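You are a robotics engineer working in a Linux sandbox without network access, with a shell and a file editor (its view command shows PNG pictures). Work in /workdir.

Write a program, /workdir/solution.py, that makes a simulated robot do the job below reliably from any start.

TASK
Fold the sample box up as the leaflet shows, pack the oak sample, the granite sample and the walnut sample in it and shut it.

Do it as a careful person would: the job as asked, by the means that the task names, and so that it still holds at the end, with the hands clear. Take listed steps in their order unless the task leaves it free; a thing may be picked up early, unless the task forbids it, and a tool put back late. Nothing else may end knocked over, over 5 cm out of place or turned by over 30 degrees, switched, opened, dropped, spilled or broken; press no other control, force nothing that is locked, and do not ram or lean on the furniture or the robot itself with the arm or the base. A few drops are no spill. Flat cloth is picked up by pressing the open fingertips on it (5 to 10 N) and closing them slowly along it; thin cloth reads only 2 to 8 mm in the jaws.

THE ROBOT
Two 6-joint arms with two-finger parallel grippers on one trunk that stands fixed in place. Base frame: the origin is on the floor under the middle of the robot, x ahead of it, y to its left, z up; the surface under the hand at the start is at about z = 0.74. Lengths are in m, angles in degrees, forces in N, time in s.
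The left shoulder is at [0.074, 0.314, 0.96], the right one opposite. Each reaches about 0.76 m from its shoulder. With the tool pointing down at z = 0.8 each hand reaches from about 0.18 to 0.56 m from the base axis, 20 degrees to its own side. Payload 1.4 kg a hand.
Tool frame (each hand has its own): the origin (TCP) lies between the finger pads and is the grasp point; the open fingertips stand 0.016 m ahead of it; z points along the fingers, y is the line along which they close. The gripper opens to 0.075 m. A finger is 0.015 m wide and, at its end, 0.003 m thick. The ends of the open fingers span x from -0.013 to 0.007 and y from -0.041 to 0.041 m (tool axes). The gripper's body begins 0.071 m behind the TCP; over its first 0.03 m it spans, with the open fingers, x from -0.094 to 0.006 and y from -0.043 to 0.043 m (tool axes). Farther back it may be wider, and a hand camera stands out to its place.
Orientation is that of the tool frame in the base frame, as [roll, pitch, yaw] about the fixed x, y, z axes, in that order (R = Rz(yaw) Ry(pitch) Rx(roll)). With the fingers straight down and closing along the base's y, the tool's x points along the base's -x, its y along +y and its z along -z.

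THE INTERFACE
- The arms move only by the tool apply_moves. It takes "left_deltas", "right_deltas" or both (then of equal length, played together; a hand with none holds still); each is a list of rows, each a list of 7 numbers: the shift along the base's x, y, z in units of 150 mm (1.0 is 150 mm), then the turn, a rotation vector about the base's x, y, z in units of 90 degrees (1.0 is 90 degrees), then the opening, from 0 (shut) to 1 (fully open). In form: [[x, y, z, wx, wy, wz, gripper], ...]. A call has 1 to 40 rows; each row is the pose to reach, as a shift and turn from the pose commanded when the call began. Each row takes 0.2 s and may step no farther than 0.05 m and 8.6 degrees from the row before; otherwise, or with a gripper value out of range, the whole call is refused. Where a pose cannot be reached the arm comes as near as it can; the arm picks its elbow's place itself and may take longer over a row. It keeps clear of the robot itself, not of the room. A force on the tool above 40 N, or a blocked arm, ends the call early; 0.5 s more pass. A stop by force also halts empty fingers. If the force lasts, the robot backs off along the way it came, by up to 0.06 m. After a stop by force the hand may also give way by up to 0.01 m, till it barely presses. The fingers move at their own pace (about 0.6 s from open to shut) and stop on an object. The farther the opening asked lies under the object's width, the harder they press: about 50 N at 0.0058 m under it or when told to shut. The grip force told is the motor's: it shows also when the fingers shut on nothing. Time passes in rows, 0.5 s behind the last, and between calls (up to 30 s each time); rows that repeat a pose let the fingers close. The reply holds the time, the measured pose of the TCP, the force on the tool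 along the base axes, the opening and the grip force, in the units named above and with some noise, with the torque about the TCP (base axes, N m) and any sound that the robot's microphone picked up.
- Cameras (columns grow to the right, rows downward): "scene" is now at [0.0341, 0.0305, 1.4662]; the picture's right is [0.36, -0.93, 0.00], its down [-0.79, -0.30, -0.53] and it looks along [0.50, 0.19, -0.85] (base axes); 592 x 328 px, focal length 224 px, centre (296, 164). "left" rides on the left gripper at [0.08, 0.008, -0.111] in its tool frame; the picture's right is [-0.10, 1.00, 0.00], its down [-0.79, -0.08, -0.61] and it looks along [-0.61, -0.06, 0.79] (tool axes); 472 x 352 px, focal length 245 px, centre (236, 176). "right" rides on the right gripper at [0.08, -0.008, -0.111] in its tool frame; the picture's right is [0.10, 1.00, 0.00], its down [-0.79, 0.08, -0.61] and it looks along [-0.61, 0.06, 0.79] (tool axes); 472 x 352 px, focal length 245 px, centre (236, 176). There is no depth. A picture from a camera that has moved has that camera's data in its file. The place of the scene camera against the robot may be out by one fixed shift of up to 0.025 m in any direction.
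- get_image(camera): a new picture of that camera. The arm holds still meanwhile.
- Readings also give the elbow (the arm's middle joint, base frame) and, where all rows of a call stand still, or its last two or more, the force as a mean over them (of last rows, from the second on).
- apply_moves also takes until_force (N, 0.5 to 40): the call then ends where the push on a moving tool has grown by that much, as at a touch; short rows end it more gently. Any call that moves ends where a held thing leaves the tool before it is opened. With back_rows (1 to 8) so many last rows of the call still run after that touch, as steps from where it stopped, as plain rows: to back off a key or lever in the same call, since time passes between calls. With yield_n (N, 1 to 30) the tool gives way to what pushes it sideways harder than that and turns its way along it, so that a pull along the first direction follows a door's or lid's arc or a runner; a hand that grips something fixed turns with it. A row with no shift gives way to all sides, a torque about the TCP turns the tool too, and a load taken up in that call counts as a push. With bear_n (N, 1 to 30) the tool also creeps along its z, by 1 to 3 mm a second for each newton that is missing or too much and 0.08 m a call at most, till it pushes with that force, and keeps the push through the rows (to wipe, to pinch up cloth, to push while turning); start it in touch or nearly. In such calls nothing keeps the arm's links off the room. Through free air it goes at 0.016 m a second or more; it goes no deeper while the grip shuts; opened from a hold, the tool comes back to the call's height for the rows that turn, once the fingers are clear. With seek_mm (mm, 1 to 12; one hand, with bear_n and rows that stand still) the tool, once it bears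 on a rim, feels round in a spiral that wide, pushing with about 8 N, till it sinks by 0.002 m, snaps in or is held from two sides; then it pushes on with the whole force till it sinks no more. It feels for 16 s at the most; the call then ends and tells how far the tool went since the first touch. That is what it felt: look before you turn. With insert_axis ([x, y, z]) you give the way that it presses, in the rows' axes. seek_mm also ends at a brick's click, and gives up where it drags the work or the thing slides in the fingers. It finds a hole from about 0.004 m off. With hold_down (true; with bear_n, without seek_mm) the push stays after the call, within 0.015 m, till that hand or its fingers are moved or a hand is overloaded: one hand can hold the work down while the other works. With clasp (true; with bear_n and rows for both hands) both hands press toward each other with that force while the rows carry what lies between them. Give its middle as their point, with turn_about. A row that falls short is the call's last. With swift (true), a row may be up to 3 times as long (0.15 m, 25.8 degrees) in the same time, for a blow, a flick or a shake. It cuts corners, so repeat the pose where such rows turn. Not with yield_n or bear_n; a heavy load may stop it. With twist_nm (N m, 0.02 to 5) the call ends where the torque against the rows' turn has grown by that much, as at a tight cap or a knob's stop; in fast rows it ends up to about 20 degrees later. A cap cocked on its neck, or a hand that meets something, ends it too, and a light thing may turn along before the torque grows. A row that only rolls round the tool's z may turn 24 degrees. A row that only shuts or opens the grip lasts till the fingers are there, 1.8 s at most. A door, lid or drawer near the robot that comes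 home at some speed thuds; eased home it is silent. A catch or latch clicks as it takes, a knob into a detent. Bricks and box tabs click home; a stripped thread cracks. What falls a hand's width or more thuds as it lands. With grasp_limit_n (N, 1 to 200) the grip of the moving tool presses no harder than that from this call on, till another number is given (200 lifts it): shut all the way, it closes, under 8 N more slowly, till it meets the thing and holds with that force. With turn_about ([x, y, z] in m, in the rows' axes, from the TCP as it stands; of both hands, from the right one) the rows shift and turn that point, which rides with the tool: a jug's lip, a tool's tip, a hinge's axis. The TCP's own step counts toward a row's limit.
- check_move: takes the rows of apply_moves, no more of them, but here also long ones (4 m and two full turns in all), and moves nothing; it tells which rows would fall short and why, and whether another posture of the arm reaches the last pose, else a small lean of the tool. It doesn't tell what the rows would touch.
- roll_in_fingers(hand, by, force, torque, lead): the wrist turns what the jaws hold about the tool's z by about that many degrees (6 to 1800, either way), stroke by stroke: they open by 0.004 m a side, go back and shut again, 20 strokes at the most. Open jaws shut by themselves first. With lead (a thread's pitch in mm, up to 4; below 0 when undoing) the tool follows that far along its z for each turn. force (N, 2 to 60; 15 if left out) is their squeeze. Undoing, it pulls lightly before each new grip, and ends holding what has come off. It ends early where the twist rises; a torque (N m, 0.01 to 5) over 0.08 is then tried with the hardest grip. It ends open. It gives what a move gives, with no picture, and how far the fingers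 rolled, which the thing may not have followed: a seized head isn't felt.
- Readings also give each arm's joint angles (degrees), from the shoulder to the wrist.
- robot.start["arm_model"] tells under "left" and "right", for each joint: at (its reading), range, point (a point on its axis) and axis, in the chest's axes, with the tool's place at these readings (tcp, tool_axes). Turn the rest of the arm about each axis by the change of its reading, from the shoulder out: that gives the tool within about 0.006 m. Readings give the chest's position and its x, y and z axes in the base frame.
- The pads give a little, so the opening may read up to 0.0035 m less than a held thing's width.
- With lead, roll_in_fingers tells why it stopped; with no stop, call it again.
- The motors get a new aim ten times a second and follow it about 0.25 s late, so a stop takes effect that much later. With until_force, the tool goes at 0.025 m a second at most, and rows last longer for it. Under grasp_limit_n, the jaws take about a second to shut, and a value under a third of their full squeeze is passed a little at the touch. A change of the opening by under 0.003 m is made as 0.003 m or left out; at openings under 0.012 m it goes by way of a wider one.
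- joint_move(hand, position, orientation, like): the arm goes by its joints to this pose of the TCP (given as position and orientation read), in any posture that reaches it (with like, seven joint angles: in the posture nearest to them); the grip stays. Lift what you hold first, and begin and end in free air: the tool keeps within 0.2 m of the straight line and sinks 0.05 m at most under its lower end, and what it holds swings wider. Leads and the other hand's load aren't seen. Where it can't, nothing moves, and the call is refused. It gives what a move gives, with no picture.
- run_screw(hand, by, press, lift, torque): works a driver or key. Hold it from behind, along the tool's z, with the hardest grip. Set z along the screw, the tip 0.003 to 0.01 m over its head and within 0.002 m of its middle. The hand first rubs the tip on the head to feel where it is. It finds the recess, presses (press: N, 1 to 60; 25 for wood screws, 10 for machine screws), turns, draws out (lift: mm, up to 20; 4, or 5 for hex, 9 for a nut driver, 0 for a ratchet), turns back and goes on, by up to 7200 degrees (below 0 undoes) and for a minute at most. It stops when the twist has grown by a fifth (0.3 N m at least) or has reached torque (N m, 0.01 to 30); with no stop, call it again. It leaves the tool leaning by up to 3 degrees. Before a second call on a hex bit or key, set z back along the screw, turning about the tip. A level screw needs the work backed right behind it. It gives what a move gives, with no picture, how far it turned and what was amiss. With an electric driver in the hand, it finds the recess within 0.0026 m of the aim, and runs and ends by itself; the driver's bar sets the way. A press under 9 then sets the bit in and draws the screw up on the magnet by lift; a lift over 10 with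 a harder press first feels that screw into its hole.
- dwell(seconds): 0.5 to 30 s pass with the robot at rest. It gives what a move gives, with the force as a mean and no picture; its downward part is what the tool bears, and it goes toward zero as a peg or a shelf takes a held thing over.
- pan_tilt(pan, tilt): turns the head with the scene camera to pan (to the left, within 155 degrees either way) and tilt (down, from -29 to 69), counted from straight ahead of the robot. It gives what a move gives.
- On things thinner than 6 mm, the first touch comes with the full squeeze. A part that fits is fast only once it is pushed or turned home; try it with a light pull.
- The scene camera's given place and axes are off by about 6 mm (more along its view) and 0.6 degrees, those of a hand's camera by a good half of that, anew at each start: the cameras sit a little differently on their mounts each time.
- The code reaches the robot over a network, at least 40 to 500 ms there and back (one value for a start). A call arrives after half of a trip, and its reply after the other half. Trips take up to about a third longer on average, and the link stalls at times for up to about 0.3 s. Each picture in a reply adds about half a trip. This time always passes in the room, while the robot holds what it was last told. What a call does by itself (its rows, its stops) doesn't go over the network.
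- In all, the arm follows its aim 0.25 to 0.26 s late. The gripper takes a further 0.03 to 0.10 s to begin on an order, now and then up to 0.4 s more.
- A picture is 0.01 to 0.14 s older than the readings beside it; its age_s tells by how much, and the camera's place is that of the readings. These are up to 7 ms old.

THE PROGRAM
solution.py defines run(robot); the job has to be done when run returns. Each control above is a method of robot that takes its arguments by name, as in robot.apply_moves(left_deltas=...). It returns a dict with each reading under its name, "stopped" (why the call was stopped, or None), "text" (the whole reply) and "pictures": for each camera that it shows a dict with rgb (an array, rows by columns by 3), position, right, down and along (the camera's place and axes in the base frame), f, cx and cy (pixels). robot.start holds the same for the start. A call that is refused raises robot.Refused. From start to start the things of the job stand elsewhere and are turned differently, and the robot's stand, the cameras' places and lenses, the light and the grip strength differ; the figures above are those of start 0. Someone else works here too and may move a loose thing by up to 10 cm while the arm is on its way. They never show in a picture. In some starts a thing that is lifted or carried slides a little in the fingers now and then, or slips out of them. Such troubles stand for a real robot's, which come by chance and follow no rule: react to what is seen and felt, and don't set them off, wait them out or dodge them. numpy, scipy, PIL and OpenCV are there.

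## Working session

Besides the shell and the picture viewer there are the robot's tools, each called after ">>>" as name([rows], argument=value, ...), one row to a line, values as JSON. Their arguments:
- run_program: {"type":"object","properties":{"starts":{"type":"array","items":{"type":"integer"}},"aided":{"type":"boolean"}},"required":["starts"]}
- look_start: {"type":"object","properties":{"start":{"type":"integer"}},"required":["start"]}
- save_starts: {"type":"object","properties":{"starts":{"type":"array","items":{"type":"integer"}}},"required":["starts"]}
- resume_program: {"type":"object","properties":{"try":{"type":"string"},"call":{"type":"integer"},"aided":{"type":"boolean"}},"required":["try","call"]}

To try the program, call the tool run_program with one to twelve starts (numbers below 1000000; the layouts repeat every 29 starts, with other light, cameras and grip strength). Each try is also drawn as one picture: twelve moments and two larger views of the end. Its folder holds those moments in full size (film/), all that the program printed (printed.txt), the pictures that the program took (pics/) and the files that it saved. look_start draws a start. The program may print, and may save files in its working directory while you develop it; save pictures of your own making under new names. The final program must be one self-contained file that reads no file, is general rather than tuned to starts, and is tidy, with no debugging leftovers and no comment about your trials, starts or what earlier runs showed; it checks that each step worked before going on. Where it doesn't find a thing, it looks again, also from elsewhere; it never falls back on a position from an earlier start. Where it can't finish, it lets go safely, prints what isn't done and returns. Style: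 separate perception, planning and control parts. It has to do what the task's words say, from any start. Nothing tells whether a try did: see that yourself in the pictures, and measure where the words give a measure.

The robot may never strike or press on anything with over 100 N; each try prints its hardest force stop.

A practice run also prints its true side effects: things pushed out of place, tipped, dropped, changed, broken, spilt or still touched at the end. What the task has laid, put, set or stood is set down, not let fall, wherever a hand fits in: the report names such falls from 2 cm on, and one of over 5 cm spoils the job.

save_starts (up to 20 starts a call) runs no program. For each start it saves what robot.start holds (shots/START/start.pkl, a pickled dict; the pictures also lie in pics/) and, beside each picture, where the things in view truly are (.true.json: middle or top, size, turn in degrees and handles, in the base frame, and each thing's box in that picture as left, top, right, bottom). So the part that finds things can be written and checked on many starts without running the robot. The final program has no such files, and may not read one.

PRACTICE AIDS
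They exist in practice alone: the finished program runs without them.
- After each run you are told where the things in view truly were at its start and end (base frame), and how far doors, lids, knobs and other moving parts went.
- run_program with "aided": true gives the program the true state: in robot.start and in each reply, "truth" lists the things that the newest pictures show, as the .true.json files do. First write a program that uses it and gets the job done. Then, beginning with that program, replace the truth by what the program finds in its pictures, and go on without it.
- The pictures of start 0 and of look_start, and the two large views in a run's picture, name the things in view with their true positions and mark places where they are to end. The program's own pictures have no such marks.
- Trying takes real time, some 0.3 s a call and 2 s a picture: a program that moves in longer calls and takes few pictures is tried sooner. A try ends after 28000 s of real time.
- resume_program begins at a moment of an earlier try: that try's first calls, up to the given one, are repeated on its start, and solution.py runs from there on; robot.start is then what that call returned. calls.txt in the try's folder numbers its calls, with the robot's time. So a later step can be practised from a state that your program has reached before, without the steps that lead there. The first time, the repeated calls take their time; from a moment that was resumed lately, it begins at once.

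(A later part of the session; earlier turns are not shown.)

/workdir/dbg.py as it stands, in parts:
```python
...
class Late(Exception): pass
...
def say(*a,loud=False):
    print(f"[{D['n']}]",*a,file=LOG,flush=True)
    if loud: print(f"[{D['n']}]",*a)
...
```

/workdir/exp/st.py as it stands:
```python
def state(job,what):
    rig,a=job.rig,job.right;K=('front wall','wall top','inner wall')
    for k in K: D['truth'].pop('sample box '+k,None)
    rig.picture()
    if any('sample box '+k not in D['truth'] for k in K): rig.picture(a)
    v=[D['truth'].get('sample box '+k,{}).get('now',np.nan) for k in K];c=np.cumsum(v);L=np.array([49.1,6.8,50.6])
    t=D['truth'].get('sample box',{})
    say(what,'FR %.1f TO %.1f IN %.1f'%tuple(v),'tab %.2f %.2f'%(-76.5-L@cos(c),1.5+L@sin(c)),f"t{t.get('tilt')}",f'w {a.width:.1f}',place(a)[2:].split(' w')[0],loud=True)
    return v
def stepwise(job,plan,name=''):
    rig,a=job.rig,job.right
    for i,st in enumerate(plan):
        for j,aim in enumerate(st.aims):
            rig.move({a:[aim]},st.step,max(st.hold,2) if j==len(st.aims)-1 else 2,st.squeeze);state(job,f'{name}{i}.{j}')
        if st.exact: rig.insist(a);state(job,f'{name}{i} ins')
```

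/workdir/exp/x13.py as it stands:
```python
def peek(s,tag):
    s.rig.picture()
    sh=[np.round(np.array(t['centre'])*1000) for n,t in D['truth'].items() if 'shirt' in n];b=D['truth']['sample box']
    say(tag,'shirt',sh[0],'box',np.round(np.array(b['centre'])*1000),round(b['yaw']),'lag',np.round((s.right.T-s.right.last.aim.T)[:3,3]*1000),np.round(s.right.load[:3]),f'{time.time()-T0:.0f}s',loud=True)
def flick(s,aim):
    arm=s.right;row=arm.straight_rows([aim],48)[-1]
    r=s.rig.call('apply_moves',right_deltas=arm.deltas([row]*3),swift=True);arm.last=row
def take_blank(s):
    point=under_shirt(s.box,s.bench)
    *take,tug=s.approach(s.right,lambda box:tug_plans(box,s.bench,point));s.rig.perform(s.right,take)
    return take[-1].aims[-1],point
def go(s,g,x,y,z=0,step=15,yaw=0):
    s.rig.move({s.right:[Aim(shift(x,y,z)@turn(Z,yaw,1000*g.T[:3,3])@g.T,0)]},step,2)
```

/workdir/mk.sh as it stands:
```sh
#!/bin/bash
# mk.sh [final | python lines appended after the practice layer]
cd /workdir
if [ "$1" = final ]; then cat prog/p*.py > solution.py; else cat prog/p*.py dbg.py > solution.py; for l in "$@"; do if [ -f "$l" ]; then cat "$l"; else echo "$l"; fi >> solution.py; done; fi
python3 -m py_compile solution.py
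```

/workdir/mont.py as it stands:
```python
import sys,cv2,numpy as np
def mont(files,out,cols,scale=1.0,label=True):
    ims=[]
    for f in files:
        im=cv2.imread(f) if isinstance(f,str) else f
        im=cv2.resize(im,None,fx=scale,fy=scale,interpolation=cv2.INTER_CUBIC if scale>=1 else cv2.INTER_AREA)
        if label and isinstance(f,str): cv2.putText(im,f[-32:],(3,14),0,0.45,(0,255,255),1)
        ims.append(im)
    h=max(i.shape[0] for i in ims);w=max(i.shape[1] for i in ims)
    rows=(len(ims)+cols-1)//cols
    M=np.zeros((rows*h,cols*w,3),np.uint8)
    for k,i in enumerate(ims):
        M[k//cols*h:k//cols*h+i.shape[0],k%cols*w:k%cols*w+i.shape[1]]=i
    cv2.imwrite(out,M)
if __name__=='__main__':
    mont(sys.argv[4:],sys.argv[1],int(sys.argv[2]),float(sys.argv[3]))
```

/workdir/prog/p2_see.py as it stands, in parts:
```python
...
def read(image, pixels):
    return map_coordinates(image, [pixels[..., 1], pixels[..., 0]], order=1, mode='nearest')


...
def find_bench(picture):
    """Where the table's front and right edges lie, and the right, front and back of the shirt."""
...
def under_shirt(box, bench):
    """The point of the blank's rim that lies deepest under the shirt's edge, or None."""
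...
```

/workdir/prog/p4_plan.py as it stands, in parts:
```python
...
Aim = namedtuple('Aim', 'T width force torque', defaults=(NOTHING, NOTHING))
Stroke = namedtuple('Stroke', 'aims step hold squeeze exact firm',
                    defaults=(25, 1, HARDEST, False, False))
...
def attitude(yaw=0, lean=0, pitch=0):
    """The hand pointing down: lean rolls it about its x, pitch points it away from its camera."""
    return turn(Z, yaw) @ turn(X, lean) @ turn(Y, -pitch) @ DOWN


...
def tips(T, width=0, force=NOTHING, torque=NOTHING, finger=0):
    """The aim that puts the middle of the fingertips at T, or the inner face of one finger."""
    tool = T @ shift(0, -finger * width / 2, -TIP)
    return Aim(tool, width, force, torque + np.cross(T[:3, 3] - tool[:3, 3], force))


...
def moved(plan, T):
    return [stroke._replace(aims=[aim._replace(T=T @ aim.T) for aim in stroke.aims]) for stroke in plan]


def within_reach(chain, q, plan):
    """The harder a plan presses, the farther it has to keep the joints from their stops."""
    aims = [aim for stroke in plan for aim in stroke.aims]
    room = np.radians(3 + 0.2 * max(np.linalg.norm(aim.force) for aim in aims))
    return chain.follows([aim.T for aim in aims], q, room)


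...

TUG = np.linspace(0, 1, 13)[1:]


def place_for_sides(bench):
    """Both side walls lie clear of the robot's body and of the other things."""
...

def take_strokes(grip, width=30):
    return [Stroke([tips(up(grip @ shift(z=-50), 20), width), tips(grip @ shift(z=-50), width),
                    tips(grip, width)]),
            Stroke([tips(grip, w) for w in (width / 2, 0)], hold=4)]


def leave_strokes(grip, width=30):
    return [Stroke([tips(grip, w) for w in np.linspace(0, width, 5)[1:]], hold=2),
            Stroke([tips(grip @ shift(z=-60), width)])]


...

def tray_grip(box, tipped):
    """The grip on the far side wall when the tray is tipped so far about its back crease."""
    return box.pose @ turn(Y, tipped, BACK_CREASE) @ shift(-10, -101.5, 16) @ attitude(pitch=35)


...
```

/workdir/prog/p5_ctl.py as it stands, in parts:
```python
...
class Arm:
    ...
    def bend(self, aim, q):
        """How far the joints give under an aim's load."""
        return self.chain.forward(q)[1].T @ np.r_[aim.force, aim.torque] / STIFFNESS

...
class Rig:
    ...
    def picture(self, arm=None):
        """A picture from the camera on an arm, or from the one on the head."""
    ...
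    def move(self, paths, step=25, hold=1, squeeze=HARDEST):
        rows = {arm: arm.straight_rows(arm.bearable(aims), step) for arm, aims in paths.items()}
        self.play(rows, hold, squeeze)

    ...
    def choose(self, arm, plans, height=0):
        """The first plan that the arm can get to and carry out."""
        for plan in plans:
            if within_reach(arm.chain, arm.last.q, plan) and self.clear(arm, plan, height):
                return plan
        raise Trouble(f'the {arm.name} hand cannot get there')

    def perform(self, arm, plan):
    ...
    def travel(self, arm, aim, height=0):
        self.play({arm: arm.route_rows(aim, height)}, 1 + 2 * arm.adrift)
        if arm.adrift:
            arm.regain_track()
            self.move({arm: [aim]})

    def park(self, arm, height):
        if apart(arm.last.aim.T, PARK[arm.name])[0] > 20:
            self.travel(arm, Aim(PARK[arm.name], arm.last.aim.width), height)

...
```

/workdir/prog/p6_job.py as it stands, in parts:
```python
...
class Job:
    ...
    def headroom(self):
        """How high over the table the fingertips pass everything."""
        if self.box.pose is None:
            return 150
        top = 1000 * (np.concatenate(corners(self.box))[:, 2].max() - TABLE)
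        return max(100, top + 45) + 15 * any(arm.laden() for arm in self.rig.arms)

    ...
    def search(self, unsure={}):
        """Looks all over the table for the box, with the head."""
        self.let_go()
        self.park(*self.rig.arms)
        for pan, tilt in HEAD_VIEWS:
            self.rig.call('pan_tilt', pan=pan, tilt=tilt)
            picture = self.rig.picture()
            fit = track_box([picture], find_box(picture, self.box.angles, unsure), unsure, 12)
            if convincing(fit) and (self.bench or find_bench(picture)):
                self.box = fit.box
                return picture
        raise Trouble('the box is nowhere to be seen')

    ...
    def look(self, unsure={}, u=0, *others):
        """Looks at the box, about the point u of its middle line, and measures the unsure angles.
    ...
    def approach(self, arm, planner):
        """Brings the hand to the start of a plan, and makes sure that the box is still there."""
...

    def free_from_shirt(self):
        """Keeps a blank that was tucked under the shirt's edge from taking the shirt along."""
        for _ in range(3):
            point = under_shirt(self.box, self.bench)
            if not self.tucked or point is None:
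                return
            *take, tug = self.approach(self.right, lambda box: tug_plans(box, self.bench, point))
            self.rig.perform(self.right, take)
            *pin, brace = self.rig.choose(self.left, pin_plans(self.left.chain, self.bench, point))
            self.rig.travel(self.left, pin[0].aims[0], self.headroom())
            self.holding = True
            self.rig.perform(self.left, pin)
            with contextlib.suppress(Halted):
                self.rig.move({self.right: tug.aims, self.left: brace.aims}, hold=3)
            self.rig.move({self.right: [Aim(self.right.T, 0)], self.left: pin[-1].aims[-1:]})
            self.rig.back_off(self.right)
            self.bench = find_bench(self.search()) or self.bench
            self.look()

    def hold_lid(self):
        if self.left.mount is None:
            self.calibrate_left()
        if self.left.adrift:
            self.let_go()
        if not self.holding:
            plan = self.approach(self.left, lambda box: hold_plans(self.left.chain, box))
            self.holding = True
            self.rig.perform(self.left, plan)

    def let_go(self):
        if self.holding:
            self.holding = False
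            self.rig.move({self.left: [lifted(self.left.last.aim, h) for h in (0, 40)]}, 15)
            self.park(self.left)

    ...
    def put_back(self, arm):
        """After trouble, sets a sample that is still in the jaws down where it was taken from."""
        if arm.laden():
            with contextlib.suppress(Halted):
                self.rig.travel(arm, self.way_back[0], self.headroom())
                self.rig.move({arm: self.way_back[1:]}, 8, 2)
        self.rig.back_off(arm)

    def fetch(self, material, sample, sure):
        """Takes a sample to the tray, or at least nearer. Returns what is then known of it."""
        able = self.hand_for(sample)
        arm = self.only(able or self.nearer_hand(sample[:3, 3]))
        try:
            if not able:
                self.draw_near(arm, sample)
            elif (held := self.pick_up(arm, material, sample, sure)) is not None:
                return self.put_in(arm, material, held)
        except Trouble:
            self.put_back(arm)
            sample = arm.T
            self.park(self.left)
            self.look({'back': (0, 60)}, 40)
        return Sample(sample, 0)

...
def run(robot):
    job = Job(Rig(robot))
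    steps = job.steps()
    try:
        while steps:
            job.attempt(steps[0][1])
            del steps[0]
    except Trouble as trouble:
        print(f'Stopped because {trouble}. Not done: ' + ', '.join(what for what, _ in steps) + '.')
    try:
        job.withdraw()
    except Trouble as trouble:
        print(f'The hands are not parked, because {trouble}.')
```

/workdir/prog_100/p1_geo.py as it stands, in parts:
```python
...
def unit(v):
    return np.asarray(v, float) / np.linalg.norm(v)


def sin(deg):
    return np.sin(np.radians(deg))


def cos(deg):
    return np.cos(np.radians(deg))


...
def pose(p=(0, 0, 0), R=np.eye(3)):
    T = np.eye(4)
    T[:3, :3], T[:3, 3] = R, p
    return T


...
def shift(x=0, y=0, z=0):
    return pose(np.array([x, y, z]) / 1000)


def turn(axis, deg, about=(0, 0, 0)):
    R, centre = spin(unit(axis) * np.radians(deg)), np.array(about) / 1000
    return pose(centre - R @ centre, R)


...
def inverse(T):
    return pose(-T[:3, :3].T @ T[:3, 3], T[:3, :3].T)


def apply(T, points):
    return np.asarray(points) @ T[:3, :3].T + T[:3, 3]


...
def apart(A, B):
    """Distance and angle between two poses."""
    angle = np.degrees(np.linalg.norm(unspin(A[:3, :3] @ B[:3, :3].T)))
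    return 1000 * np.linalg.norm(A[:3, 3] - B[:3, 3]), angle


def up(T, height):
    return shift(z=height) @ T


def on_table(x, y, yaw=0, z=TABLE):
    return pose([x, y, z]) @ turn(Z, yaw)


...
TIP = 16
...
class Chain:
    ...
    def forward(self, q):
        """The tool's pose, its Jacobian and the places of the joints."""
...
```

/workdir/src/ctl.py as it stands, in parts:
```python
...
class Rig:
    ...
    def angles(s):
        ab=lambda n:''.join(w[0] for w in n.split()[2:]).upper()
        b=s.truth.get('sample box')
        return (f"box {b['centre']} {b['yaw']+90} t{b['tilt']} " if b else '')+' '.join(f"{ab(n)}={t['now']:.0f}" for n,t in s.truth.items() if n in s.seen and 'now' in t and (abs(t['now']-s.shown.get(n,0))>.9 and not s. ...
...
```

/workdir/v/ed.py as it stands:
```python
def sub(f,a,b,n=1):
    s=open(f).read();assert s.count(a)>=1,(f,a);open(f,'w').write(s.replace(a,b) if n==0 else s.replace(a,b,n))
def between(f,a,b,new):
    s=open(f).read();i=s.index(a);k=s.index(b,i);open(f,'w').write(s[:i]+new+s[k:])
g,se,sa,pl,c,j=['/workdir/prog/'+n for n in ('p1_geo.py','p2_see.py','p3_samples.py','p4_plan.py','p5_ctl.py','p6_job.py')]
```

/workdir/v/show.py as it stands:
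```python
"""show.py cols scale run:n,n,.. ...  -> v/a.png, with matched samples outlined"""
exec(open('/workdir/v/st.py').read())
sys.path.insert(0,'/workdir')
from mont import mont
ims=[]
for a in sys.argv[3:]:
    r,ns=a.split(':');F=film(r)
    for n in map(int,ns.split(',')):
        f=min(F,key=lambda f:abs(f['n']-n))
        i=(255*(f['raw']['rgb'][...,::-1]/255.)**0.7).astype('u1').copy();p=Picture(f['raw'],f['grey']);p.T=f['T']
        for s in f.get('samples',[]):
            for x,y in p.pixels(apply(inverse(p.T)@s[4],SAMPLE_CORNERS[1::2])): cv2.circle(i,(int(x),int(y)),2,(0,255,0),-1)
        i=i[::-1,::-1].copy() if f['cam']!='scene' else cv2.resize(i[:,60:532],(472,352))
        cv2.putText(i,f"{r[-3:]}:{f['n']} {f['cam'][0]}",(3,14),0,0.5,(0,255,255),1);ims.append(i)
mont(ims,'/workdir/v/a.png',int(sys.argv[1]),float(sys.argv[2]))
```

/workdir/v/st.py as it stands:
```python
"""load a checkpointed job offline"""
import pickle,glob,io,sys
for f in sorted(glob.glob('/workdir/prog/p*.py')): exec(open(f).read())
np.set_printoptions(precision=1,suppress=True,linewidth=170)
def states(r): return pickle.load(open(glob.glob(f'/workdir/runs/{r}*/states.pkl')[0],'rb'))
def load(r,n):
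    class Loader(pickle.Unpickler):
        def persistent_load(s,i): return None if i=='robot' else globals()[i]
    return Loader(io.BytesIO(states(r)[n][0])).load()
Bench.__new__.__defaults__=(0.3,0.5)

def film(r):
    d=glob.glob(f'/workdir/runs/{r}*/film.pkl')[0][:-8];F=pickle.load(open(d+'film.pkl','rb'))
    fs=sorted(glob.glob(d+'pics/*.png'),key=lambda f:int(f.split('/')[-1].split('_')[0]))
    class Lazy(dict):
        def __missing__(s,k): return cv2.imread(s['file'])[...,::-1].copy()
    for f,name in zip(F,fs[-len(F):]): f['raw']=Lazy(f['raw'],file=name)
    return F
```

>>> resume_program(try="100_start116", call=91, aided=true)

```text
start 116: the program ran to its end; ended at 199 s after 18 calls; force stops 1, the hardest at 40 N; side effects: work tee was pushed out of place; sample box right side is still touched; picture: runs/101_start116/film.png
truly, at the start (base frame, m): sample box middle [0.408, -0.082, 0.742], turned -97.0 degrees; oak sample middle [0.595, 0.387, 0.76], turned 175.0 degrees; sample box inside top [0.409, -0.083, 0.744], turned -97.0 degrees; granite sample middle [0.586, 0.281, 0.76], turned 175.0 degrees; walnut sample middle [0.577, 0.175, 0.759], turned 175.0 degrees; sample box wall top middle [0.28, -0.066, 0.742], turned to -0.0 degrees (shut 90.0, open 0.0); sample box inner wall middle [0.252, -0.062, 0.743], turned to -0.0 degrees (shut 90.0, open 0.0); sample box front wall middle [0.307, -0.069, 0.742], turned to -0.0 degrees (shut 90.0, open 0.0); sample box left front ear middle [0.322, 0.056, 0.744], turned to 1.6 degrees (shut 90.0, open 0.0); orange work t-shirt middle [0.387, 0.223, 0.751], its own corners (two of the hem, then the upper outer ends) [[0.342, 0.38, 0.749], [0.434, 0.38, 0.75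], [0.487, 0.278, 0.75], [0.286, 0.278, 0.75]], the middle of its top edge [0.387, 0.406, 0.742], 28% lying open; sample box right front ear middle [0.29, -0.194, 0.742], turned to -0.0 degrees (shut 90.0, open 0.0); sample box left side middle [0.424, 0.043, 0.743], turned to 0.1 degrees (shut 90.0, open 0.0); sample box right side middle [0.391, -0.207, 0.742], turned to 0.0 degrees (shut 90.0, open 0.0); sample box back wall middle [0.508, -0.095, 0.742], turned to 0.0 degrees (shut 90.0, open 0.0); sample box left back ear middle [0.524, 0.03, 0.743], turned to -0.0 degrees (shut 90.0, open 0.0); sample box right back ear middle [0.491, -0.22, 0.742], turned to 0.0 degrees (shut 90.0, open 0.0)
truly, at the end (base frame, m): sample box middle [0.351, -0.208, 0.742], turned -97.0 degrees; oak sample middle [0.595, 0.387, 0.76], turned 175.0 degrees; sample box inside top [0.353, -0.209, 0.743], turned -97.0 degrees; granite sample middle [0.586, 0.281, 0.76], turned 175.0 degrees; walnut sample middle [0.577, 0.175, 0.759], turned 175.0 degrees; sample box right side middle [0.338, -0.311, 0.766], turned to 86.0 degrees (shut 90.0, open 0.0); sample box right front ear middle [0.236, -0.298, 0.766], turned to 0.1 degrees (shut 90.0, open 0.0); sample box front wall middle [0.251, -0.196, 0.742], turned to 1.0 degrees (shut 90.0, open 0.0); sample box wall top middle [0.223, -0.192, 0.742], turned to 0.0 degrees (shut 90.0, open 0.0); sample box right back ear middle [0.438, -0.324, 0.767], turned to 0.0 degrees (shut 90.0, open 0.0); sample box inner wall middle [0.196, -0.189, 0.743], turned to 0.0 degrees (shut 90.0, open 0.0); sample box back wall middle [0.452, -0.221, 0.742], turned to -0.4 degrees (shut 90.0, open 0.0); sample box left side middle [0.367, -0.083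, 0.743], turned to 1.5 degrees (shut 90.0, open 0.0); sample box left front ear middle [0.266, -0.071, 0.744], turned to 3.4 degrees (shut 90.0, open 0.0); sample box right lid wing middle [0.535, -0.349, 0.742], turned to 0.4 degrees (shut 90.0, open 0.0); sample box lid middle [0.547, -0.234, 0.742], turned to 0.0 degrees (shut 90.0, open 0.0)
truly, parts that move: sample box wall top turns from 90 (shut) to 0 (open) degrees: -0 at the start, -0.1 to -0 on the way, 0 at the end; sample box inner wall turns from 90 (shut) to 0 (open) degrees: -0 at the start, -0 to -0 on the way, 0 at the end; sample box front wall turns from 90 (shut) to 0 (open) degrees: -0 at the start, -0.2 to 2.5 on the way, 1 at the end; sample box left front ear turns from 90 (shut) to 0 (open) degrees: 1.6 at the start, 1.2 to 4.2 on the way, 3.4 at the end; sample box right front ear turns from 90 (shut) to 0 (open) degrees: -0 at the start, -0 to 0.1 on the way, 0.1 at the end; sample box left side turns from 90 (shut) to 0 (open) degrees: 0.1 at the start, 0.1 to 1.9 on the way, 1.5 at the end; sample box right side turns from 90 (shut) to 0 (open) degrees: 0 at the start, 0 to 103.8 on the way, 86 at the end; sample box back wall turns from 90 (shut) to 0 (open) degrees: 0 at the start, -1 to 0.3 on the way, -0.4 at the end
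[97] taken shirt [386. 224. 751.] box [417. -67. 742.] -96 lag [3. 5. 4.] [-2. -1.  5.] 633s
[99] in 25 shirt [386. 224. 751.] box [416. -56. 742.] -97 lag [ 2. -4.  5.] [-3. -3.  3.] 657s
[101] flicked shirt [386. 224. 751.] box [ 426. -187.  742.] -98 lag [10.  0.  5.] [5. 1. 2.] 686s
[103] out shirt [386. 224. 751.] box [ 420. -202.  742.] -96 lag [7. 8. 5.] [4. 3. 3.] 711s
[105] in shirt [386. 224. 751.] box [ 417. -162.  742.] -97 lag [ 3. -4.  5.] [-2. -3.  4.] 746s
[107] along shirt [386. 224. 751.] box [ 367. -154.  745.] -98 lag [17.  3.  6.] [6. 0. 5.] 793s
[109] out shirt [386. 224. 751.] box [ 351. -208.  742.] -97 lag [ 5. 12.  5.] [-2.  3.  4.] 838s
[109] LATE in 1
1@91 838s
```

```bash
cd /workdir; python3 v/show.py 4 0.75 101_start116:97,99,101,103,105,107,109
```

```text
(no output)
```

View /workdir/v/a.png

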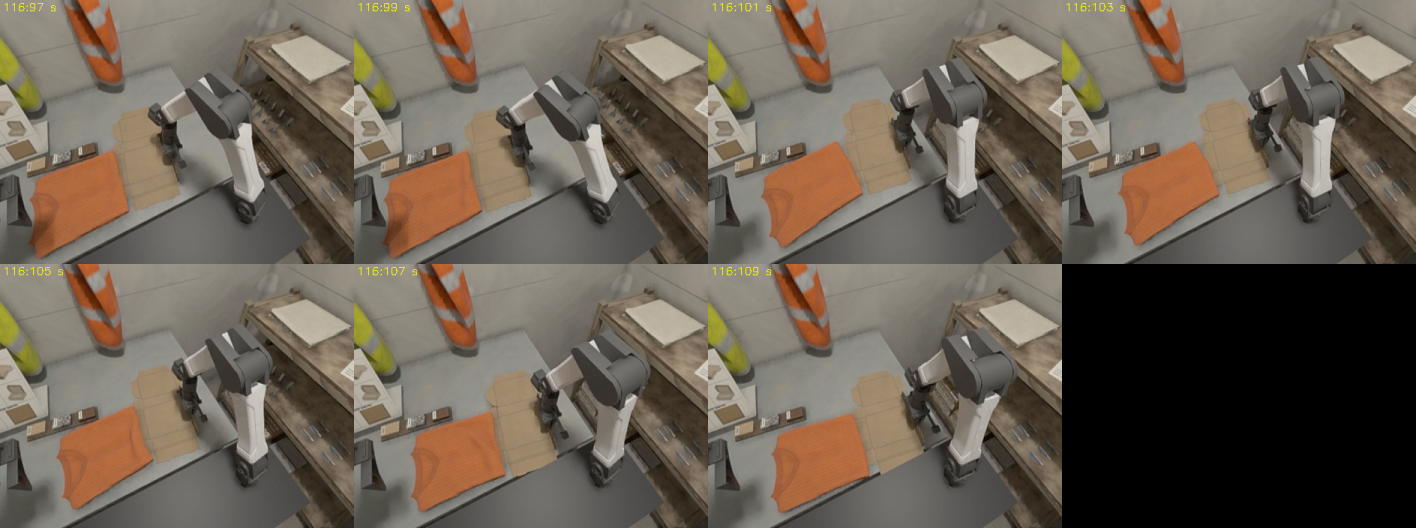

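```bash
cd /workdir; cat > exp/x14.py <<'E'
MOST_GIVE=100
def tug_plans(box, bench, point):
    angle=min(box.angles['side',-1],55)
    wall,(u,v,_)=-101.5-24*cos(angle),1000*apply(inverse(box.pose),point)
    in_line=np.clip(u+(wall-v)*box.pose[1,0]/box.pose[1,1],-50,50)
    for lean,along,pitch in itertools.product((42,35,25),(in_line,30),(0,-15,15,-30)):
        grip=box.pose@shift(along,wall,24*sin(angle))@attitude(0,lean,pitch)
        yield [*take_strokes(grip,40),Stroke([tips(shift(0,-40)@grip)])]
def pin_plans(chain,bench,point):
    x=np.clip(point[0],bench.shirt_front+0.04,bench.shirt_back-0.04)
    for lean,yaw in itertools.product((30,22,15),(-90,-60,-30,0)):
        T=on_table(x,point[1]+0.03)@shift(z=8)@turn(X,lean)@attitude(yaw)
        yield [Stroke([tips(up(T,70)),tips(up(T,32))]),Stroke([tips(T),tips(T,0,-28*Z+5*Y)],15),Stroke([tips(T,0,-28*Z+18*Y)])]
def give(a): return round(apart(a.last.command,a.told)[0])
def _f(s):
    g,point=take_blank(s);L,R=s.left,s.right
    *pin,brace=s.rig.choose(L,pin_plans(L.chain,s.bench,point));s.rig.travel(L,pin[0].aims[0],s.headroom());s.holding=True
    say('axes',g.T[:3,2]*10,pin[0].aims[0].T[:3,2]*10,loud=True)
    s.rig.perform(L,pin);p=pin[-1].aims[-1];way=unit((apply(g.T,[0,0,.016])-point)*[1,1,0]);G=g.T@shift(z=TIP);P=p.T@shift(z=TIP)
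    for F,d in ((14,30),(20,40),(26,48),(31,52)):
        try: s.rig.move({R:[tips(pose(d/1000*way)@G,0,F*way)],L:[tips(P,0,-(F-6)*way-(26 if F<25 else 28)*Z)]},8,2)
        except Halted as e: say('halt',e);break
        say(F,*[f"{np.round((a.T-a.last.aim.T)[:3,3]*1000)} {np.round(a.load[:3])} g{give(a)}" for a in (R,L)],f'{time.time()-T0:.0f}s',loud=True)
        if abs(R.load[:3]@way)<7: break
    s.rig.picture()
    s.rig.move({R:[Aim(R.T,0)],L:[p]});s.let_go();s.rig.picture()
    raise Late()
Job.free_from_shirt=_f
E
./mk.sh exp/x13.py exp/x14.py
```

```text
(no output)
```

>>> resume_program(try="100_start116", call=91)

```text
start 116: the program ran to its end; ended at 211 s after 19 calls; force stops 1, the hardest at 49 N; side effects: sample box right side is still touched; picture: runs/102_start116/film.png
truly, at the start (base frame, m): sample box middle [0.408, -0.082, 0.742], turned -97.0 degrees; oak sample middle [0.595, 0.387, 0.76], turned 175.0 degrees; sample box inside top [0.409, -0.083, 0.744], turned -97.0 degrees; granite sample middle [0.586, 0.281, 0.76], turned 175.0 degrees; walnut sample middle [0.577, 0.175, 0.759], turned 175.0 degrees; sample box wall top middle [0.28, -0.066, 0.742], turned to -0.0 degrees (shut 90.0, open 0.0); sample box inner wall middle [0.252, -0.062, 0.743], turned to -0.0 degrees (shut 90.0, open 0.0); sample box front wall middle [0.307, -0.069, 0.742], turned to -0.0 degrees (shut 90.0, open 0.0); sample box left front ear middle [0.322, 0.056, 0.744], turned to 1.6 degrees (shut 90.0, open 0.0); orange work t-shirt middle [0.387, 0.223, 0.751], its own corners (two of the hem, then the upper outer ends) [[0.342, 0.38, 0.749], [0.434, 0.38, 0.75], [0.487, 0.278, 0.75], [0.286, 0.278, 0.75]], the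 middle of its top edge [0.387, 0.406, 0.742], 28% lying open; sample box right front ear middle [0.29, -0.194, 0.742], turned to -0.0 degrees (shut 90.0, open 0.0); sample box left side middle [0.424, 0.043, 0.743], turned to 0.1 degrees (shut 90.0, open 0.0); sample box right side middle [0.391, -0.207, 0.742], turned to 0.0 degrees (shut 90.0, open 0.0); sample box back wall middle [0.508, -0.095, 0.742], turned to 0.0 degrees (shut 90.0, open 0.0); sample box left back ear middle [0.524, 0.03, 0.743], turned to -0.0 degrees (shut 90.0, open 0.0); sample box right back ear middle [0.491, -0.22, 0.742], turned to 0.0 degrees (shut 90.0, open 0.0)
truly, at the end (base frame, m): sample box middle [0.425, -0.162, 0.743], turned -95.0 degrees; oak sample middle [0.595, 0.387, 0.76], turned 175.0 degrees; sample box inside top [0.427, -0.162, 0.745], turned -95.0 degrees; granite sample middle [0.586, 0.281, 0.76], turned 175.0 degrees; walnut sample middle [0.577, 0.175, 0.759], turned 175.0 degrees; sample box right side middle [0.416, -0.277, 0.765], turned to 55.4 degrees (shut 90.0, open 0.0); sample box right front ear middle [0.314, -0.269, 0.765], turned to -0.0 degrees (shut 90.0, open 0.0); sample box front wall middle [0.324, -0.154, 0.744], turned to 0.6 degrees (shut 90.0, open 0.0); sample box right back ear middle [0.517, -0.285, 0.764], turned to 0.0 degrees (shut 90.0, open 0.0); sample box wall top middle [0.297, -0.152, 0.744], turned to 0.1 degrees (shut 90.0, open 0.0); sample box inner wall middle [0.269, -0.15, 0.744], turned to 0.1 degrees (shut 90.0, open 0.0); sample box back wall middle [0.526, -0.17, 0.743], turned to 0.2 degrees (shut 90.0, open 0.0); sample box right lid wing middle [0.616, -0.294, 0.745], turned to 1.1 degrees (shut 90.0,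 open 0.0); sample box left side middle [0.436, -0.036, 0.742], turned to 1.3 degrees (shut 90.0, open 0.0); sample box left front ear middle [0.333, -0.028, 0.742], turned to 0.5 degrees (shut 90.0, open 0.0); sample box lid middle [0.622, -0.178, 0.743], turned to -0.0 degrees (shut 90.0, open 0.0)
truly, parts that move: sample box wall top turns from 90 (shut) to 0 (open) degrees: -0 at the start, -0.1 to 0.1 on the way, 0.1 at the end; sample box inner wall turns from 90 (shut) to 0 (open) degrees: -0 at the start, -0 to 0.1 on the way, 0.1 at the end; sample box front wall turns from 90 (shut) to 0 (open) degrees: -0 at the start, -0.2 to 0.6 on the way, 0.6 at the end; sample box left front ear turns from 90 (shut) to 0 (open) degrees: 1.6 at the start, -3.2 to 1.6 on the way, 0.5 at the end; sample box right front ear turns from 90 (shut) to 0 (open) degrees: -0 at the start, -0 to -0 on the way, -0 at the end; sample box left side turns from 90 (shut) to 0 (open) degrees: 0.1 at the start, 0.1 to 4.2 on the way, 1.3 at the end; sample box right side turns from 90 (shut) to 0 (open) degrees: 0 at the start, 0 to 56.8 on the way, 55.4 at the end; sample box back wall turns from 90 (shut) to 0 (open) degrees: 0 at the start, -0.5 to 0.5 on the way, 0.2 at the end
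[98] axes [ 0.7  6.7 -7.4] [ 0.   5.  -8.7]
[101] 14 [ 2. -6. -0.] [-5. 13.  1.] g47 [-4.  3.  9.] [-1. -8. 32.] g76 179s
[102] 20 [ 1. -5.  2.] [-6. 19.  1.] g73 [-3.  6. 10.] [  1. -15.  31.] g76 229s
[103] 26 [  4. -25.  -2.] [-4. 13.  3.] g76 [-3. 15. 12.] [  3. -18.  32.] g84 285s
[104] says: stopped in row 3 (left hand): the force on the tool passed its limit at 49 N (the readings are from after the stop); the commanded pose is now the measured one
[110] LATE in 1
1@91 509s
```

```bash
cd /workdir; python3 v/show.py 3 1.0 101_start116:97 102_start116:106,110; tail -12 runs/102_start116/log.txt | cut -c1-200
```

```text
[95]     r tip [ -47 -118   20] err [3 0 0] [0 0 0] F [ 1 -2  0] w40/40 
[96]     r tip [ -47 -118   19] err [ 3  0 -1] [0 0 0] F [-2 -1  1] w2/0 
[98] axes [ 0.7  6.7 -7.4] [ 0.   5.  -8.7]
[99]     l tip [-116  179   40] err [-1  1  0] [0 0 0] F [1 0 2] w0/0 
[100]     l tip [-118  180   17] err [-4  1  9] [ 1  1 -1] F [-3 -4 34] w0/0 
[101] 14 [ 2. -6. -0.] [-5. 13.  1.] g47 [-4.  3.  9.] [-1. -8. 32.] g76 179s
[102] 20 [ 1. -5.  2.] [-6. 19.  1.] g73 [-3.  6. 10.] [  1. -15.  31.] g76 229s
[103] 26 [  4. -25.  -2.] [-4. 13.  3.] g76 [-3. 15. 12.] [  3. -18.  32.] g84 285s
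[104] says: stopped in row 3 (left hand): the force on the tool passed its limit at 49 N (the readings are from after the stop); the commanded pose is now the measured one
[104] halt stopped in row 3 (left hand): the force on the tool passed its limit at 49 N (the readings are from after the stop); the commanded pose is now the measured one
[110] LATE in 1
[110] {'check_move': [2, 0.8], 'apply_moves': [14, 501.7], 'get_image': [3, 6.6]}
```

View /workdir/v/a.png

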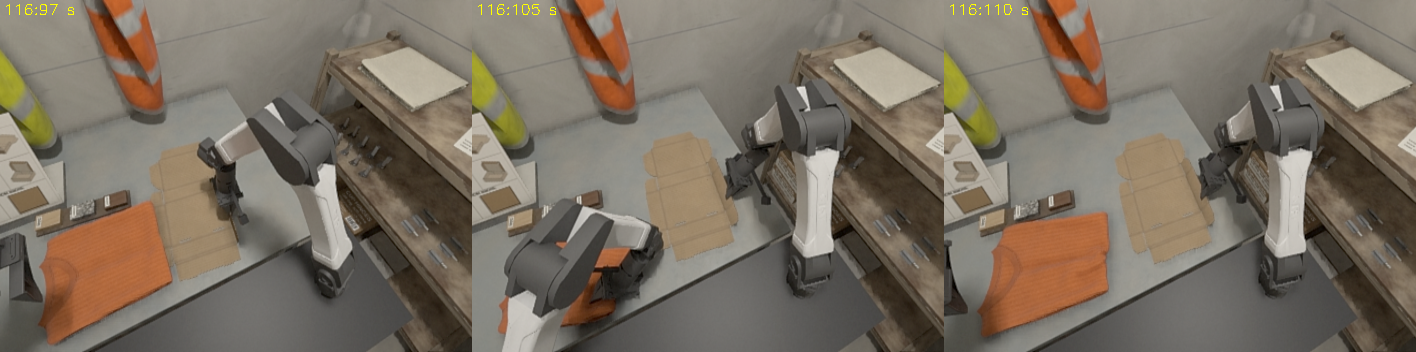

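```bash
cd /workdir; cat > /tmp/e.py <<'E'
exec(open('/workdir/v/ed.py').read())
sub(pl,'''TUG = np.linspace(0, 1, 13)[1:]


''','''# The stages of a tug: its force, and how far the shirt stretches under it.
TUGS = ((14, 30), (20, 40), (26, 48), (31, 56))


''')
between(pl,'def pin_plans','def take_strokes','''def pin_plans(chain, bench, point, way):
    """Presses the shirt on the table beyond a point, and braces it against tugs along a way.

    The hand leans against the tugs, since the arm is stiffest along its fingers.
    """
    x = np.clip(point[0], bench.shirt_front + 0.04, bench.shirt_back - 0.04)
    for lean, yaw in itertools.product((28, 20, 12, 4, -10), (-90, -60, -30)):
        T = on_table(x, point[1] + 0.03) @ shift(z=14) @ turn(X, lean) @ attitude(yaw)
        braces = [tips(T, 0, -min(brace, 19) * way - 25 * Z) for brace in (4, *(f - 6 for f, _ in TUGS))]
        yield [Stroke([tips(up(T, 70)), tips(up(T, 26))]), Stroke([tips(T), braces[0]], 15),
               Stroke(braces[1:])]


''')
between(pl,'def tug_plans','def tray_grip','''def tug_plans(box, point):
    """Takes the blank by its far side wall, and tugs it straight away from a point of it."""
    angle, (u, v, _) = box.angles['side', -1], 1000 * apply(inverse(box.pose), point)
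    wall = -101.5 - 24 * cos(angle)
    in_line = np.clip(u + (wall - v) * box.pose[1, 0] / box.pose[1, 1], -50, 50)
    for lean, along, pitch in itertools.product((42, 34, 24), (in_line, 30), (0, -15, 15, -30)):
        grip = box.pose @ shift(along, wall, 24 * sin(angle)) @ attitude(0, lean, pitch)
        way = unit((grip[:3, 3] - point) * [1, 1, 0])
        yield [*take_strokes(grip, 44),
               Stroke([tips(shift(*by * way) @ grip, 0, force * way) for force, by in TUGS])]


''')
between(j,'    def free_from_shirt','    def hold_lid','''    def tug(self, point):
        """The left hand holds the shirt, while the right one tugs harder till the blank comes."""
        *take, tugs = self.approach(self.right, lambda box: tug_plans(box, point))
        self.rig.perform(self.right, take)
        way = unit(tugs.aims[0].force)
        *pin, braces = self.rig.choose(self.left, pin_plans(self.left.chain, self.bench, point, way))
        self.rig.travel(self.left, pin[0].aims[0], self.headroom())
        self.holding = True
        with contextlib.suppress(Halted):
            self.rig.perform(self.left, pin)
            for tug, brace in zip(tugs.aims, braces.aims):
                self.rig.move({self.right: [tug], self.left: [brace]}, 8, 2)
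                if -self.right.load[:3] @ way < 7:
                    break
        self.rig.move({arm: [Aim(arm.T, 0)] for arm in self.rig.arms})
        self.rig.perform(self.right, leave_strokes(self.right.last.aim.T @ shift(z=TIP), 44))

    def free_from_shirt(self):
        """Keeps a blank that was tucked into the shirt's edge from taking the shirt along."""
        for _ in range(3):
            point = under_shirt(self.box, self.bench)
            if not self.tucked or point is None:
                return
            self.tug(point)
            self.bench = find_bench(self.search()) or self.bench
            self.look()

''')
E
python3 /tmp/e.py; ./mk.sh; cat > /tmp/z.py <<'E'
exec(open('/workdir/v/st.py').read())
import glob
for run in ('100_start116','100_start123','100_start174','100_start101',*[d[5:] for d in glob.glob('runs/099_start130')]):
    S=pickle.load(open(f'runs/{run}/states.pkl','rb'))
    for n in sorted(S):
        job=load(run,n)
        if job.box.pose is not None and job.angle(('side',-1))>=56: break
    point=under_shirt(job.box,job.bench);R,L=job.right,job.left
    if point is None: print(run,n,'none');continue
    i,plan=next((i,p) for i,p in enumerate(tug_plans(job.box,point)) if within_reach(R.chain,R.last.q,p))
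    way=unit(plan[-1].aims[0].force)
    k,pin=next((i,p) for i,p in enumerate(pin_plans(L.chain,job.bench,point,way)) if within_reach(L.chain,L.last.q,p))
    def gives(arm,aims):
        out=[]
        for a in aims:
            q=arm.chain.search(a.T,arm.last.q)[0];qq=q+arm.bend(a,q);out.append((round(apart(arm.chain.forward(qq)[0],a.T)[0]),round(np.degrees(np.min([qq-arm.chain.range[:,0],arm.chain.range[:,1]-qq])))))
        return out
    print(run,n,round(job.angle(('side',-1))),point.round(3),way.round(2),i,k,gives(R,plan[-1].aims),gives(L,pin[-1].aims))
E
python3 /tmp/z.py
```

```text
100_start116 91 57 [0.3 0.1 0.7] [ 0.1 -1.   0. ] 0 0 [(48, 53), (71, 54), (94, 56), (116, 57)] [(59, 41), (65, 35), (79, 31), (79, 31)]
100_start123 122 69 [ 0.4 -0.   0.7] [ 0. -1.  0.] 0 9 [(63, 55), (93, 58), (124, 62), (151, 65)] [(96, 29), (119, 24), (141, 19), (141, 19)]
100_start174 119 69 [0.3 0.1 0.7] [ 0.1 -1.   0. ] 0 0 [(45, 50), (67, 51), (89, 52), (108, 54)] [(58, 42), (64, 37), (78, 33), (78, 33)]
100_start101 68 62 [ 0.3 -0.1  0.7] [ 0. -1.  0.] 0 9 [(70, 57), (102, 61), (136, 64), (165, 66)] [(93, 31), (119, 24), (142, 18), (142, 18)]
099_start130 63 67 [ 0.3 -0.1  0.7] [ 0. -1.  0.] 0 9 [(70, 57), (103, 60), (137, 63), (166, 66)] [(93, 30), (120, 24), (143, 18), (143, 18)]
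```

```bash
cd /workdir; cat > /tmp/e.py <<'E'
exec(open('/workdir/v/ed.py').read())
between(pl,'# The stages of a tug','def place_for_sides','''# The stages of a tug: how far it goes on, its force and the force with which the shirt is braced.
TUGS = ((80, 0, 8), (10, 20, 14), (10, 26, 18), (10, 29, 19), (10, 29, 19))


''')
between(pl,'def pin_plans','def take_strokes','''def pin_plans(chain, bench, point, way):
    """Presses the shirt on the table beyond a point, and braces it against tugs along a way.

    The hand leans against the tugs, since the arm is stiffest along its fingers.
    """
    x = np.clip(point[0], bench.shirt_front + 0.04, bench.shirt_back - 0.04)
    for lean, beyond, yaw in itertools.product((28, 18, 5), (30, 60, 90, 120), (-90, -60, -30)):
        T = on_table(x, point[1]) @ shift(0, beyond, 14) @ turn(X, lean) @ attitude(yaw)
        yield [Stroke([tips(up(T, 70)), tips(up(T, 26))]),
               Stroke([tips(T), tips(T, 0, -4 * way - 25 * Z)], 15),
               Stroke([tips(T, 0, -brace * way - 25 * Z) for _, _, brace in TUGS])]


''')
between(pl,'def tug_plans','def tray_grip','''def tug_plans(box, point):
    """Takes the blank by its far side wall, leans over and tugs it away from a point of it."""
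    def on_wall(angle, lean, height=0):
        return (box.pose @ shift(along, -101.5 - 24 * cos(angle), 24 * sin(angle) + height)
                @ attitude(0, lean, pitch))

    u, v, _ = 1000 * apply(inverse(box.pose), point)
    in_line = np.clip(u - (120 + v) * box.pose[1, 0] / box.pose[1, 1], -50, 50)
    for lean, along, pitch in itertools.product((58, 50, 42, 30), (in_line, 30), (0, -15, 15, -30)):
        grip, leaning = on_wall(box.angles['side', -1], 30), on_wall(90 - lean, lean, 25)
        way = unit((grip[:3, 3] - point) * [1, 1, 0])
        tugs = [tips(shift(*by * way) @ leaning, 0, force * way) for by, force, _ in TUGS]
        yield [*take_strokes(grip, 44), Stroke([tips(leaning)], 12), Stroke(tugs),
               *moved([Stroke([tips(leaning), tips(grip)], 12), *leave_strokes(grip, 44)],
                      shift(*100 * way))]


''')
between(j,'    def tug(self','    def free_from_shirt','''    def tug(self, point):
        """The left hand holds the shirt, while the right one tugs harder till the blank comes."""
        def come(since):
            return pose(way * (way @ (self.right.T - since.T)[:3, 3]))

        plan = self.approach(self.right, lambda box: tug_plans(box, point))
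        self.rig.perform(self.right, plan[:3])
        start, tugs, leave = self.right.last.aim, plan[3].aims, plan[4:]
        way = unit(tugs[-1].force)
        *pin, braces = self.rig.choose(self.left, pin_plans(self.left.chain, self.bench, point, way))
        self.rig.travel(self.left, pin[0].aims[0], self.headroom())
        self.holding = True
        with contextlib.suppress(Halted):
            self.rig.perform(self.left, pin)
            for tug, brace in zip(tugs, braces.aims):
                tug = tug._replace(T=come(start) @ tug.T)
                self.rig.move({self.right: [tug], self.left: [brace]}, 10, 2)
                if -way @ self.right.load[:3] < 6:
                    break
        leave = moved(leave, come(leave[0].aims[0]))
        self.rig.move({self.right: leave[0].aims[:1], self.left: pin[-1].aims[:1]})
        self.rig.perform(self.right, leave)

''')
E
python3 /tmp/e.py; ./mk.sh; sed -i 's/way=unit(plan\[-1\].aims\[0\].force)/way=unit(plan[3].aims[-1].force)/; s/gives(R,plan\[-1\].aims)/gives(R,plan[3].aims)/' /tmp/z.py; python3 /tmp/z.py
```

```text
100_start116 91 57 [0.3 0.1 0.7] [ 0.1 -1.   0. ] 0 0 [(0, 33), (57, 40), (75, 43), (84, 45), (84, 45)] [(59, 41), (65, 35), (76, 31), (79, 31), (79, 31)]
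100_start123 122 69 [ 0.4 -0.   0.7] [ 0. -1.  0.] 0 18 [(0, 29), (74, 39), (98, 41), (110, 42), (110, 42)] [(76, 28), (90, 23), (102, 20), (105, 19), (105, 19)]
100_start174 119 69 [0.3 0.1 0.7] [ 0.1 -1.   0. ] 0 0 [(0, 32), (54, 40), (71, 43), (79, 45), (79, 45)] [(58, 42), (64, 37), (74, 34), (78, 33), (78, 33)]
100_start101 68 62 [ 0.3 -0.1  0.7] [ 0. -1.  0.] 0 18 [(0, 21), (77, 43), (102, 45), (115, 45), (115, 45)] [(70, 29), (84, 23), (98, 19), (101, 18), (101, 18)]
099_start130 63 67 [ 0.3 -0.1  0.7] [ 0. -1.  0.] 0 18 [(0, 20), (78, 43), (103, 45), (116, 45), (116, 45)] [(70, 29), (85, 23), (98, 19), (101, 18), (101, 18)]
```

```bash
cd /workdir; cat > /tmp/e.py <<'E'
exec(open('/workdir/v/ed.py').read())
sub(j,'''        self.let_go()
        self.park(*self.rig.arms)

    def attempt''','''        self.let_go()
        for arm in self.rig.arms:
            if arm.last.aim.width < 1 < arm.width:
                self.put_back(arm)
        self.park(*self.rig.arms)

    def attempt''')
sub(j,'''"""After trouble, sets a sample that is still in the jaws down where it was taken from."""''','''"""Frees a hand after trouble. A sample in its jaws goes back to where it came from."""''')
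sub(j,'''            except Trouble:
                if not left:
                    raise
''','''            except Trouble as trouble:
                if not left:
                    raise
                print(f'Trying again, because {trouble}.')
''')
E
python3 /tmp/e.py; awk 'length>100{print FILENAME":"FNR":"$0}' prog/p*.py | cut -c6-
```

```text
p1_geo.py:248:        """Joint angles near q for the pose T, so far from their stops, and whether they reach it."""
p2_see.py:22:        self.orange = cv2.morphologyEx((self.red > 0.5).astype('f4'), cv2.MORPH_OPEN, np.ones((3, 3)))
p2_see.py:23:        self.free, self.bare = np.ones_like(self.light), 1 - cv2.dilate(self.orange, np.ones((5, 5)))
p2_see.py:87:    shirt, (near, far) = ys[int(np.percentile(columns, 1))], np.percentile(rows, [1, 99]).astype(int)
p2_see.py:115:    under = (x > bench.shirt_front) & (x < bench.shirt_back) & (y > bench.shirt) & (z < TABLE + 0.01)
p2_see.py:231:                J[:, 6 + i] = np.radians(moment @ T[:3, :3] @ panel.axis) * MOVES_WITH[edges.panel, i]
p2_see.py:359:    return fit_edges([picture], box, {}, [1e-3] * 6, [r for r in (20, 12, 8, 5, 3, 2, 2) if r <= reach])
p3_samples.py:49:    return (rise(specks, 0.012, 0.028) - rise(noise[1], 0.002, 0.014) - rise(warm, 0.15, 0.3) - 1) / 2
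p3_samples.py:60:        label, beside = (top(*sorted(s * np.array(ends)), -16, 16)[0] for ends in ((20, 32), (3, 12)))
p3_samples.py:94:        scores -= pull * np.sqrt(1e6 * (grid[:, None] ** 2 + grid ** 2) + height ** 2 + yaw ** 2 / 4)
p3_samples.py:98:            near_x, near_y = (apart_by < (np.ptp(points, axis=0) + SAMPLE_SIZE / 1000)[:2] / 2 - 0.012).T
p4_plan.py:45:    return [stroke._replace(aims=[aim._replace(T=T @ aim.T) for aim in stroke.aims]) for stroke in plan]
p4_plan.py:83:             (-100, 80, 120, -20, -30, 15), (-100, 60, 100, 0, -35, 10), (20, 130, 110, 30, -45, 0)]}
p4_plan.py:96:        for yaw in sorted((bearing + aside, bearing + aside + 180), key=lambda a: abs(wrap(a - own))):
p4_plan.py:97:            camera = pose(point) @ turn(Z, yaw) @ shift(-0.4 * height, 0, height) @ attitude(pitch=-8)
p4_plan.py:166:            aim = jaws(lean, gap - min(lead, 2.5) * (angle > 100), share * press, share * push, torque)
p4_plan.py:170:        angles = np.linspace(self.start, self.top, min(int((self.top - self.start) / 4.5) + 2, 22))[1:]
p4_plan.py:350:        T = tilted(chain, crease @ shift(along - ramp(angle, [0, 70], [0, 7]), finger * inward), tilt)
p4_plan.py:357:               Stroke([at(a, tilt, ramp(a, [110, 140], [7, 0])) for a in np.linspace(start, top, 22)],
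p4_plan.py:459:    """Leans inward with the rolled wall in the jaws: the fold shears, and the tabs enter the slots."""
p4_plan.py:619:        return tips(pointing(point, heading(box.pose[:, 0]) - 180 + aside, lean), 0, push * face[:3, 2])
p4_plan.py:625:        upright = [on_lid(a, max(lid, (a - back) / 4), (a - back) / 30) for a in np.linspace(back, 82, 10)]
p4_plan.py:628:        yield [Stroke([lifted(behind[0], 30), behind[1], first]), Stroke(upright + over), Stroke([]),
p4_plan.py:638:        return tips(box.pose @ shift(u, 0, z) @ attitude(-90, lean), 0, push * (box.pose[:3, 0] + 0.4 * Z))
p5_ctl.py:18:    return [row._replace(command=blend(command, row.command, (k + 1) / count)) for k in range(count)]
p5_ctl.py:92:            count = int(np.ceil(max(1, *np.divide(sizes, (step, min(7, 0.4 * step + 2), 6))) - 1e-6))
p5_ctl.py:110:            q, width = after.q + s * (goal - after.q), ramp(s, [0.2, 0.8], [after.aim.width, aim.width])
p5_ctl.py:199:        goes_on = 'left the tool' in reply['stopped'] and any(own[0].aim.width for own in rows.values())
p5_ctl.py:216:        """Whether the robot finds that a plan's commands keep clear of its body and its other arm."""
p5_ctl.py:244:            self.move({arm: stroke.aims for arm, stroke in zip(plans, strokes) if stroke.aims}, 10, 2)
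p6_job.py:194:        *pin, braces = self.rig.choose(self.left, pin_plans(self.left.chain, self.bench, point, way))
p6_job.py:405:        seen = match_sample([self.rig.picture(arm)], material, sample, 20, span(0, 6, 2), span(3, 12, 3))
```

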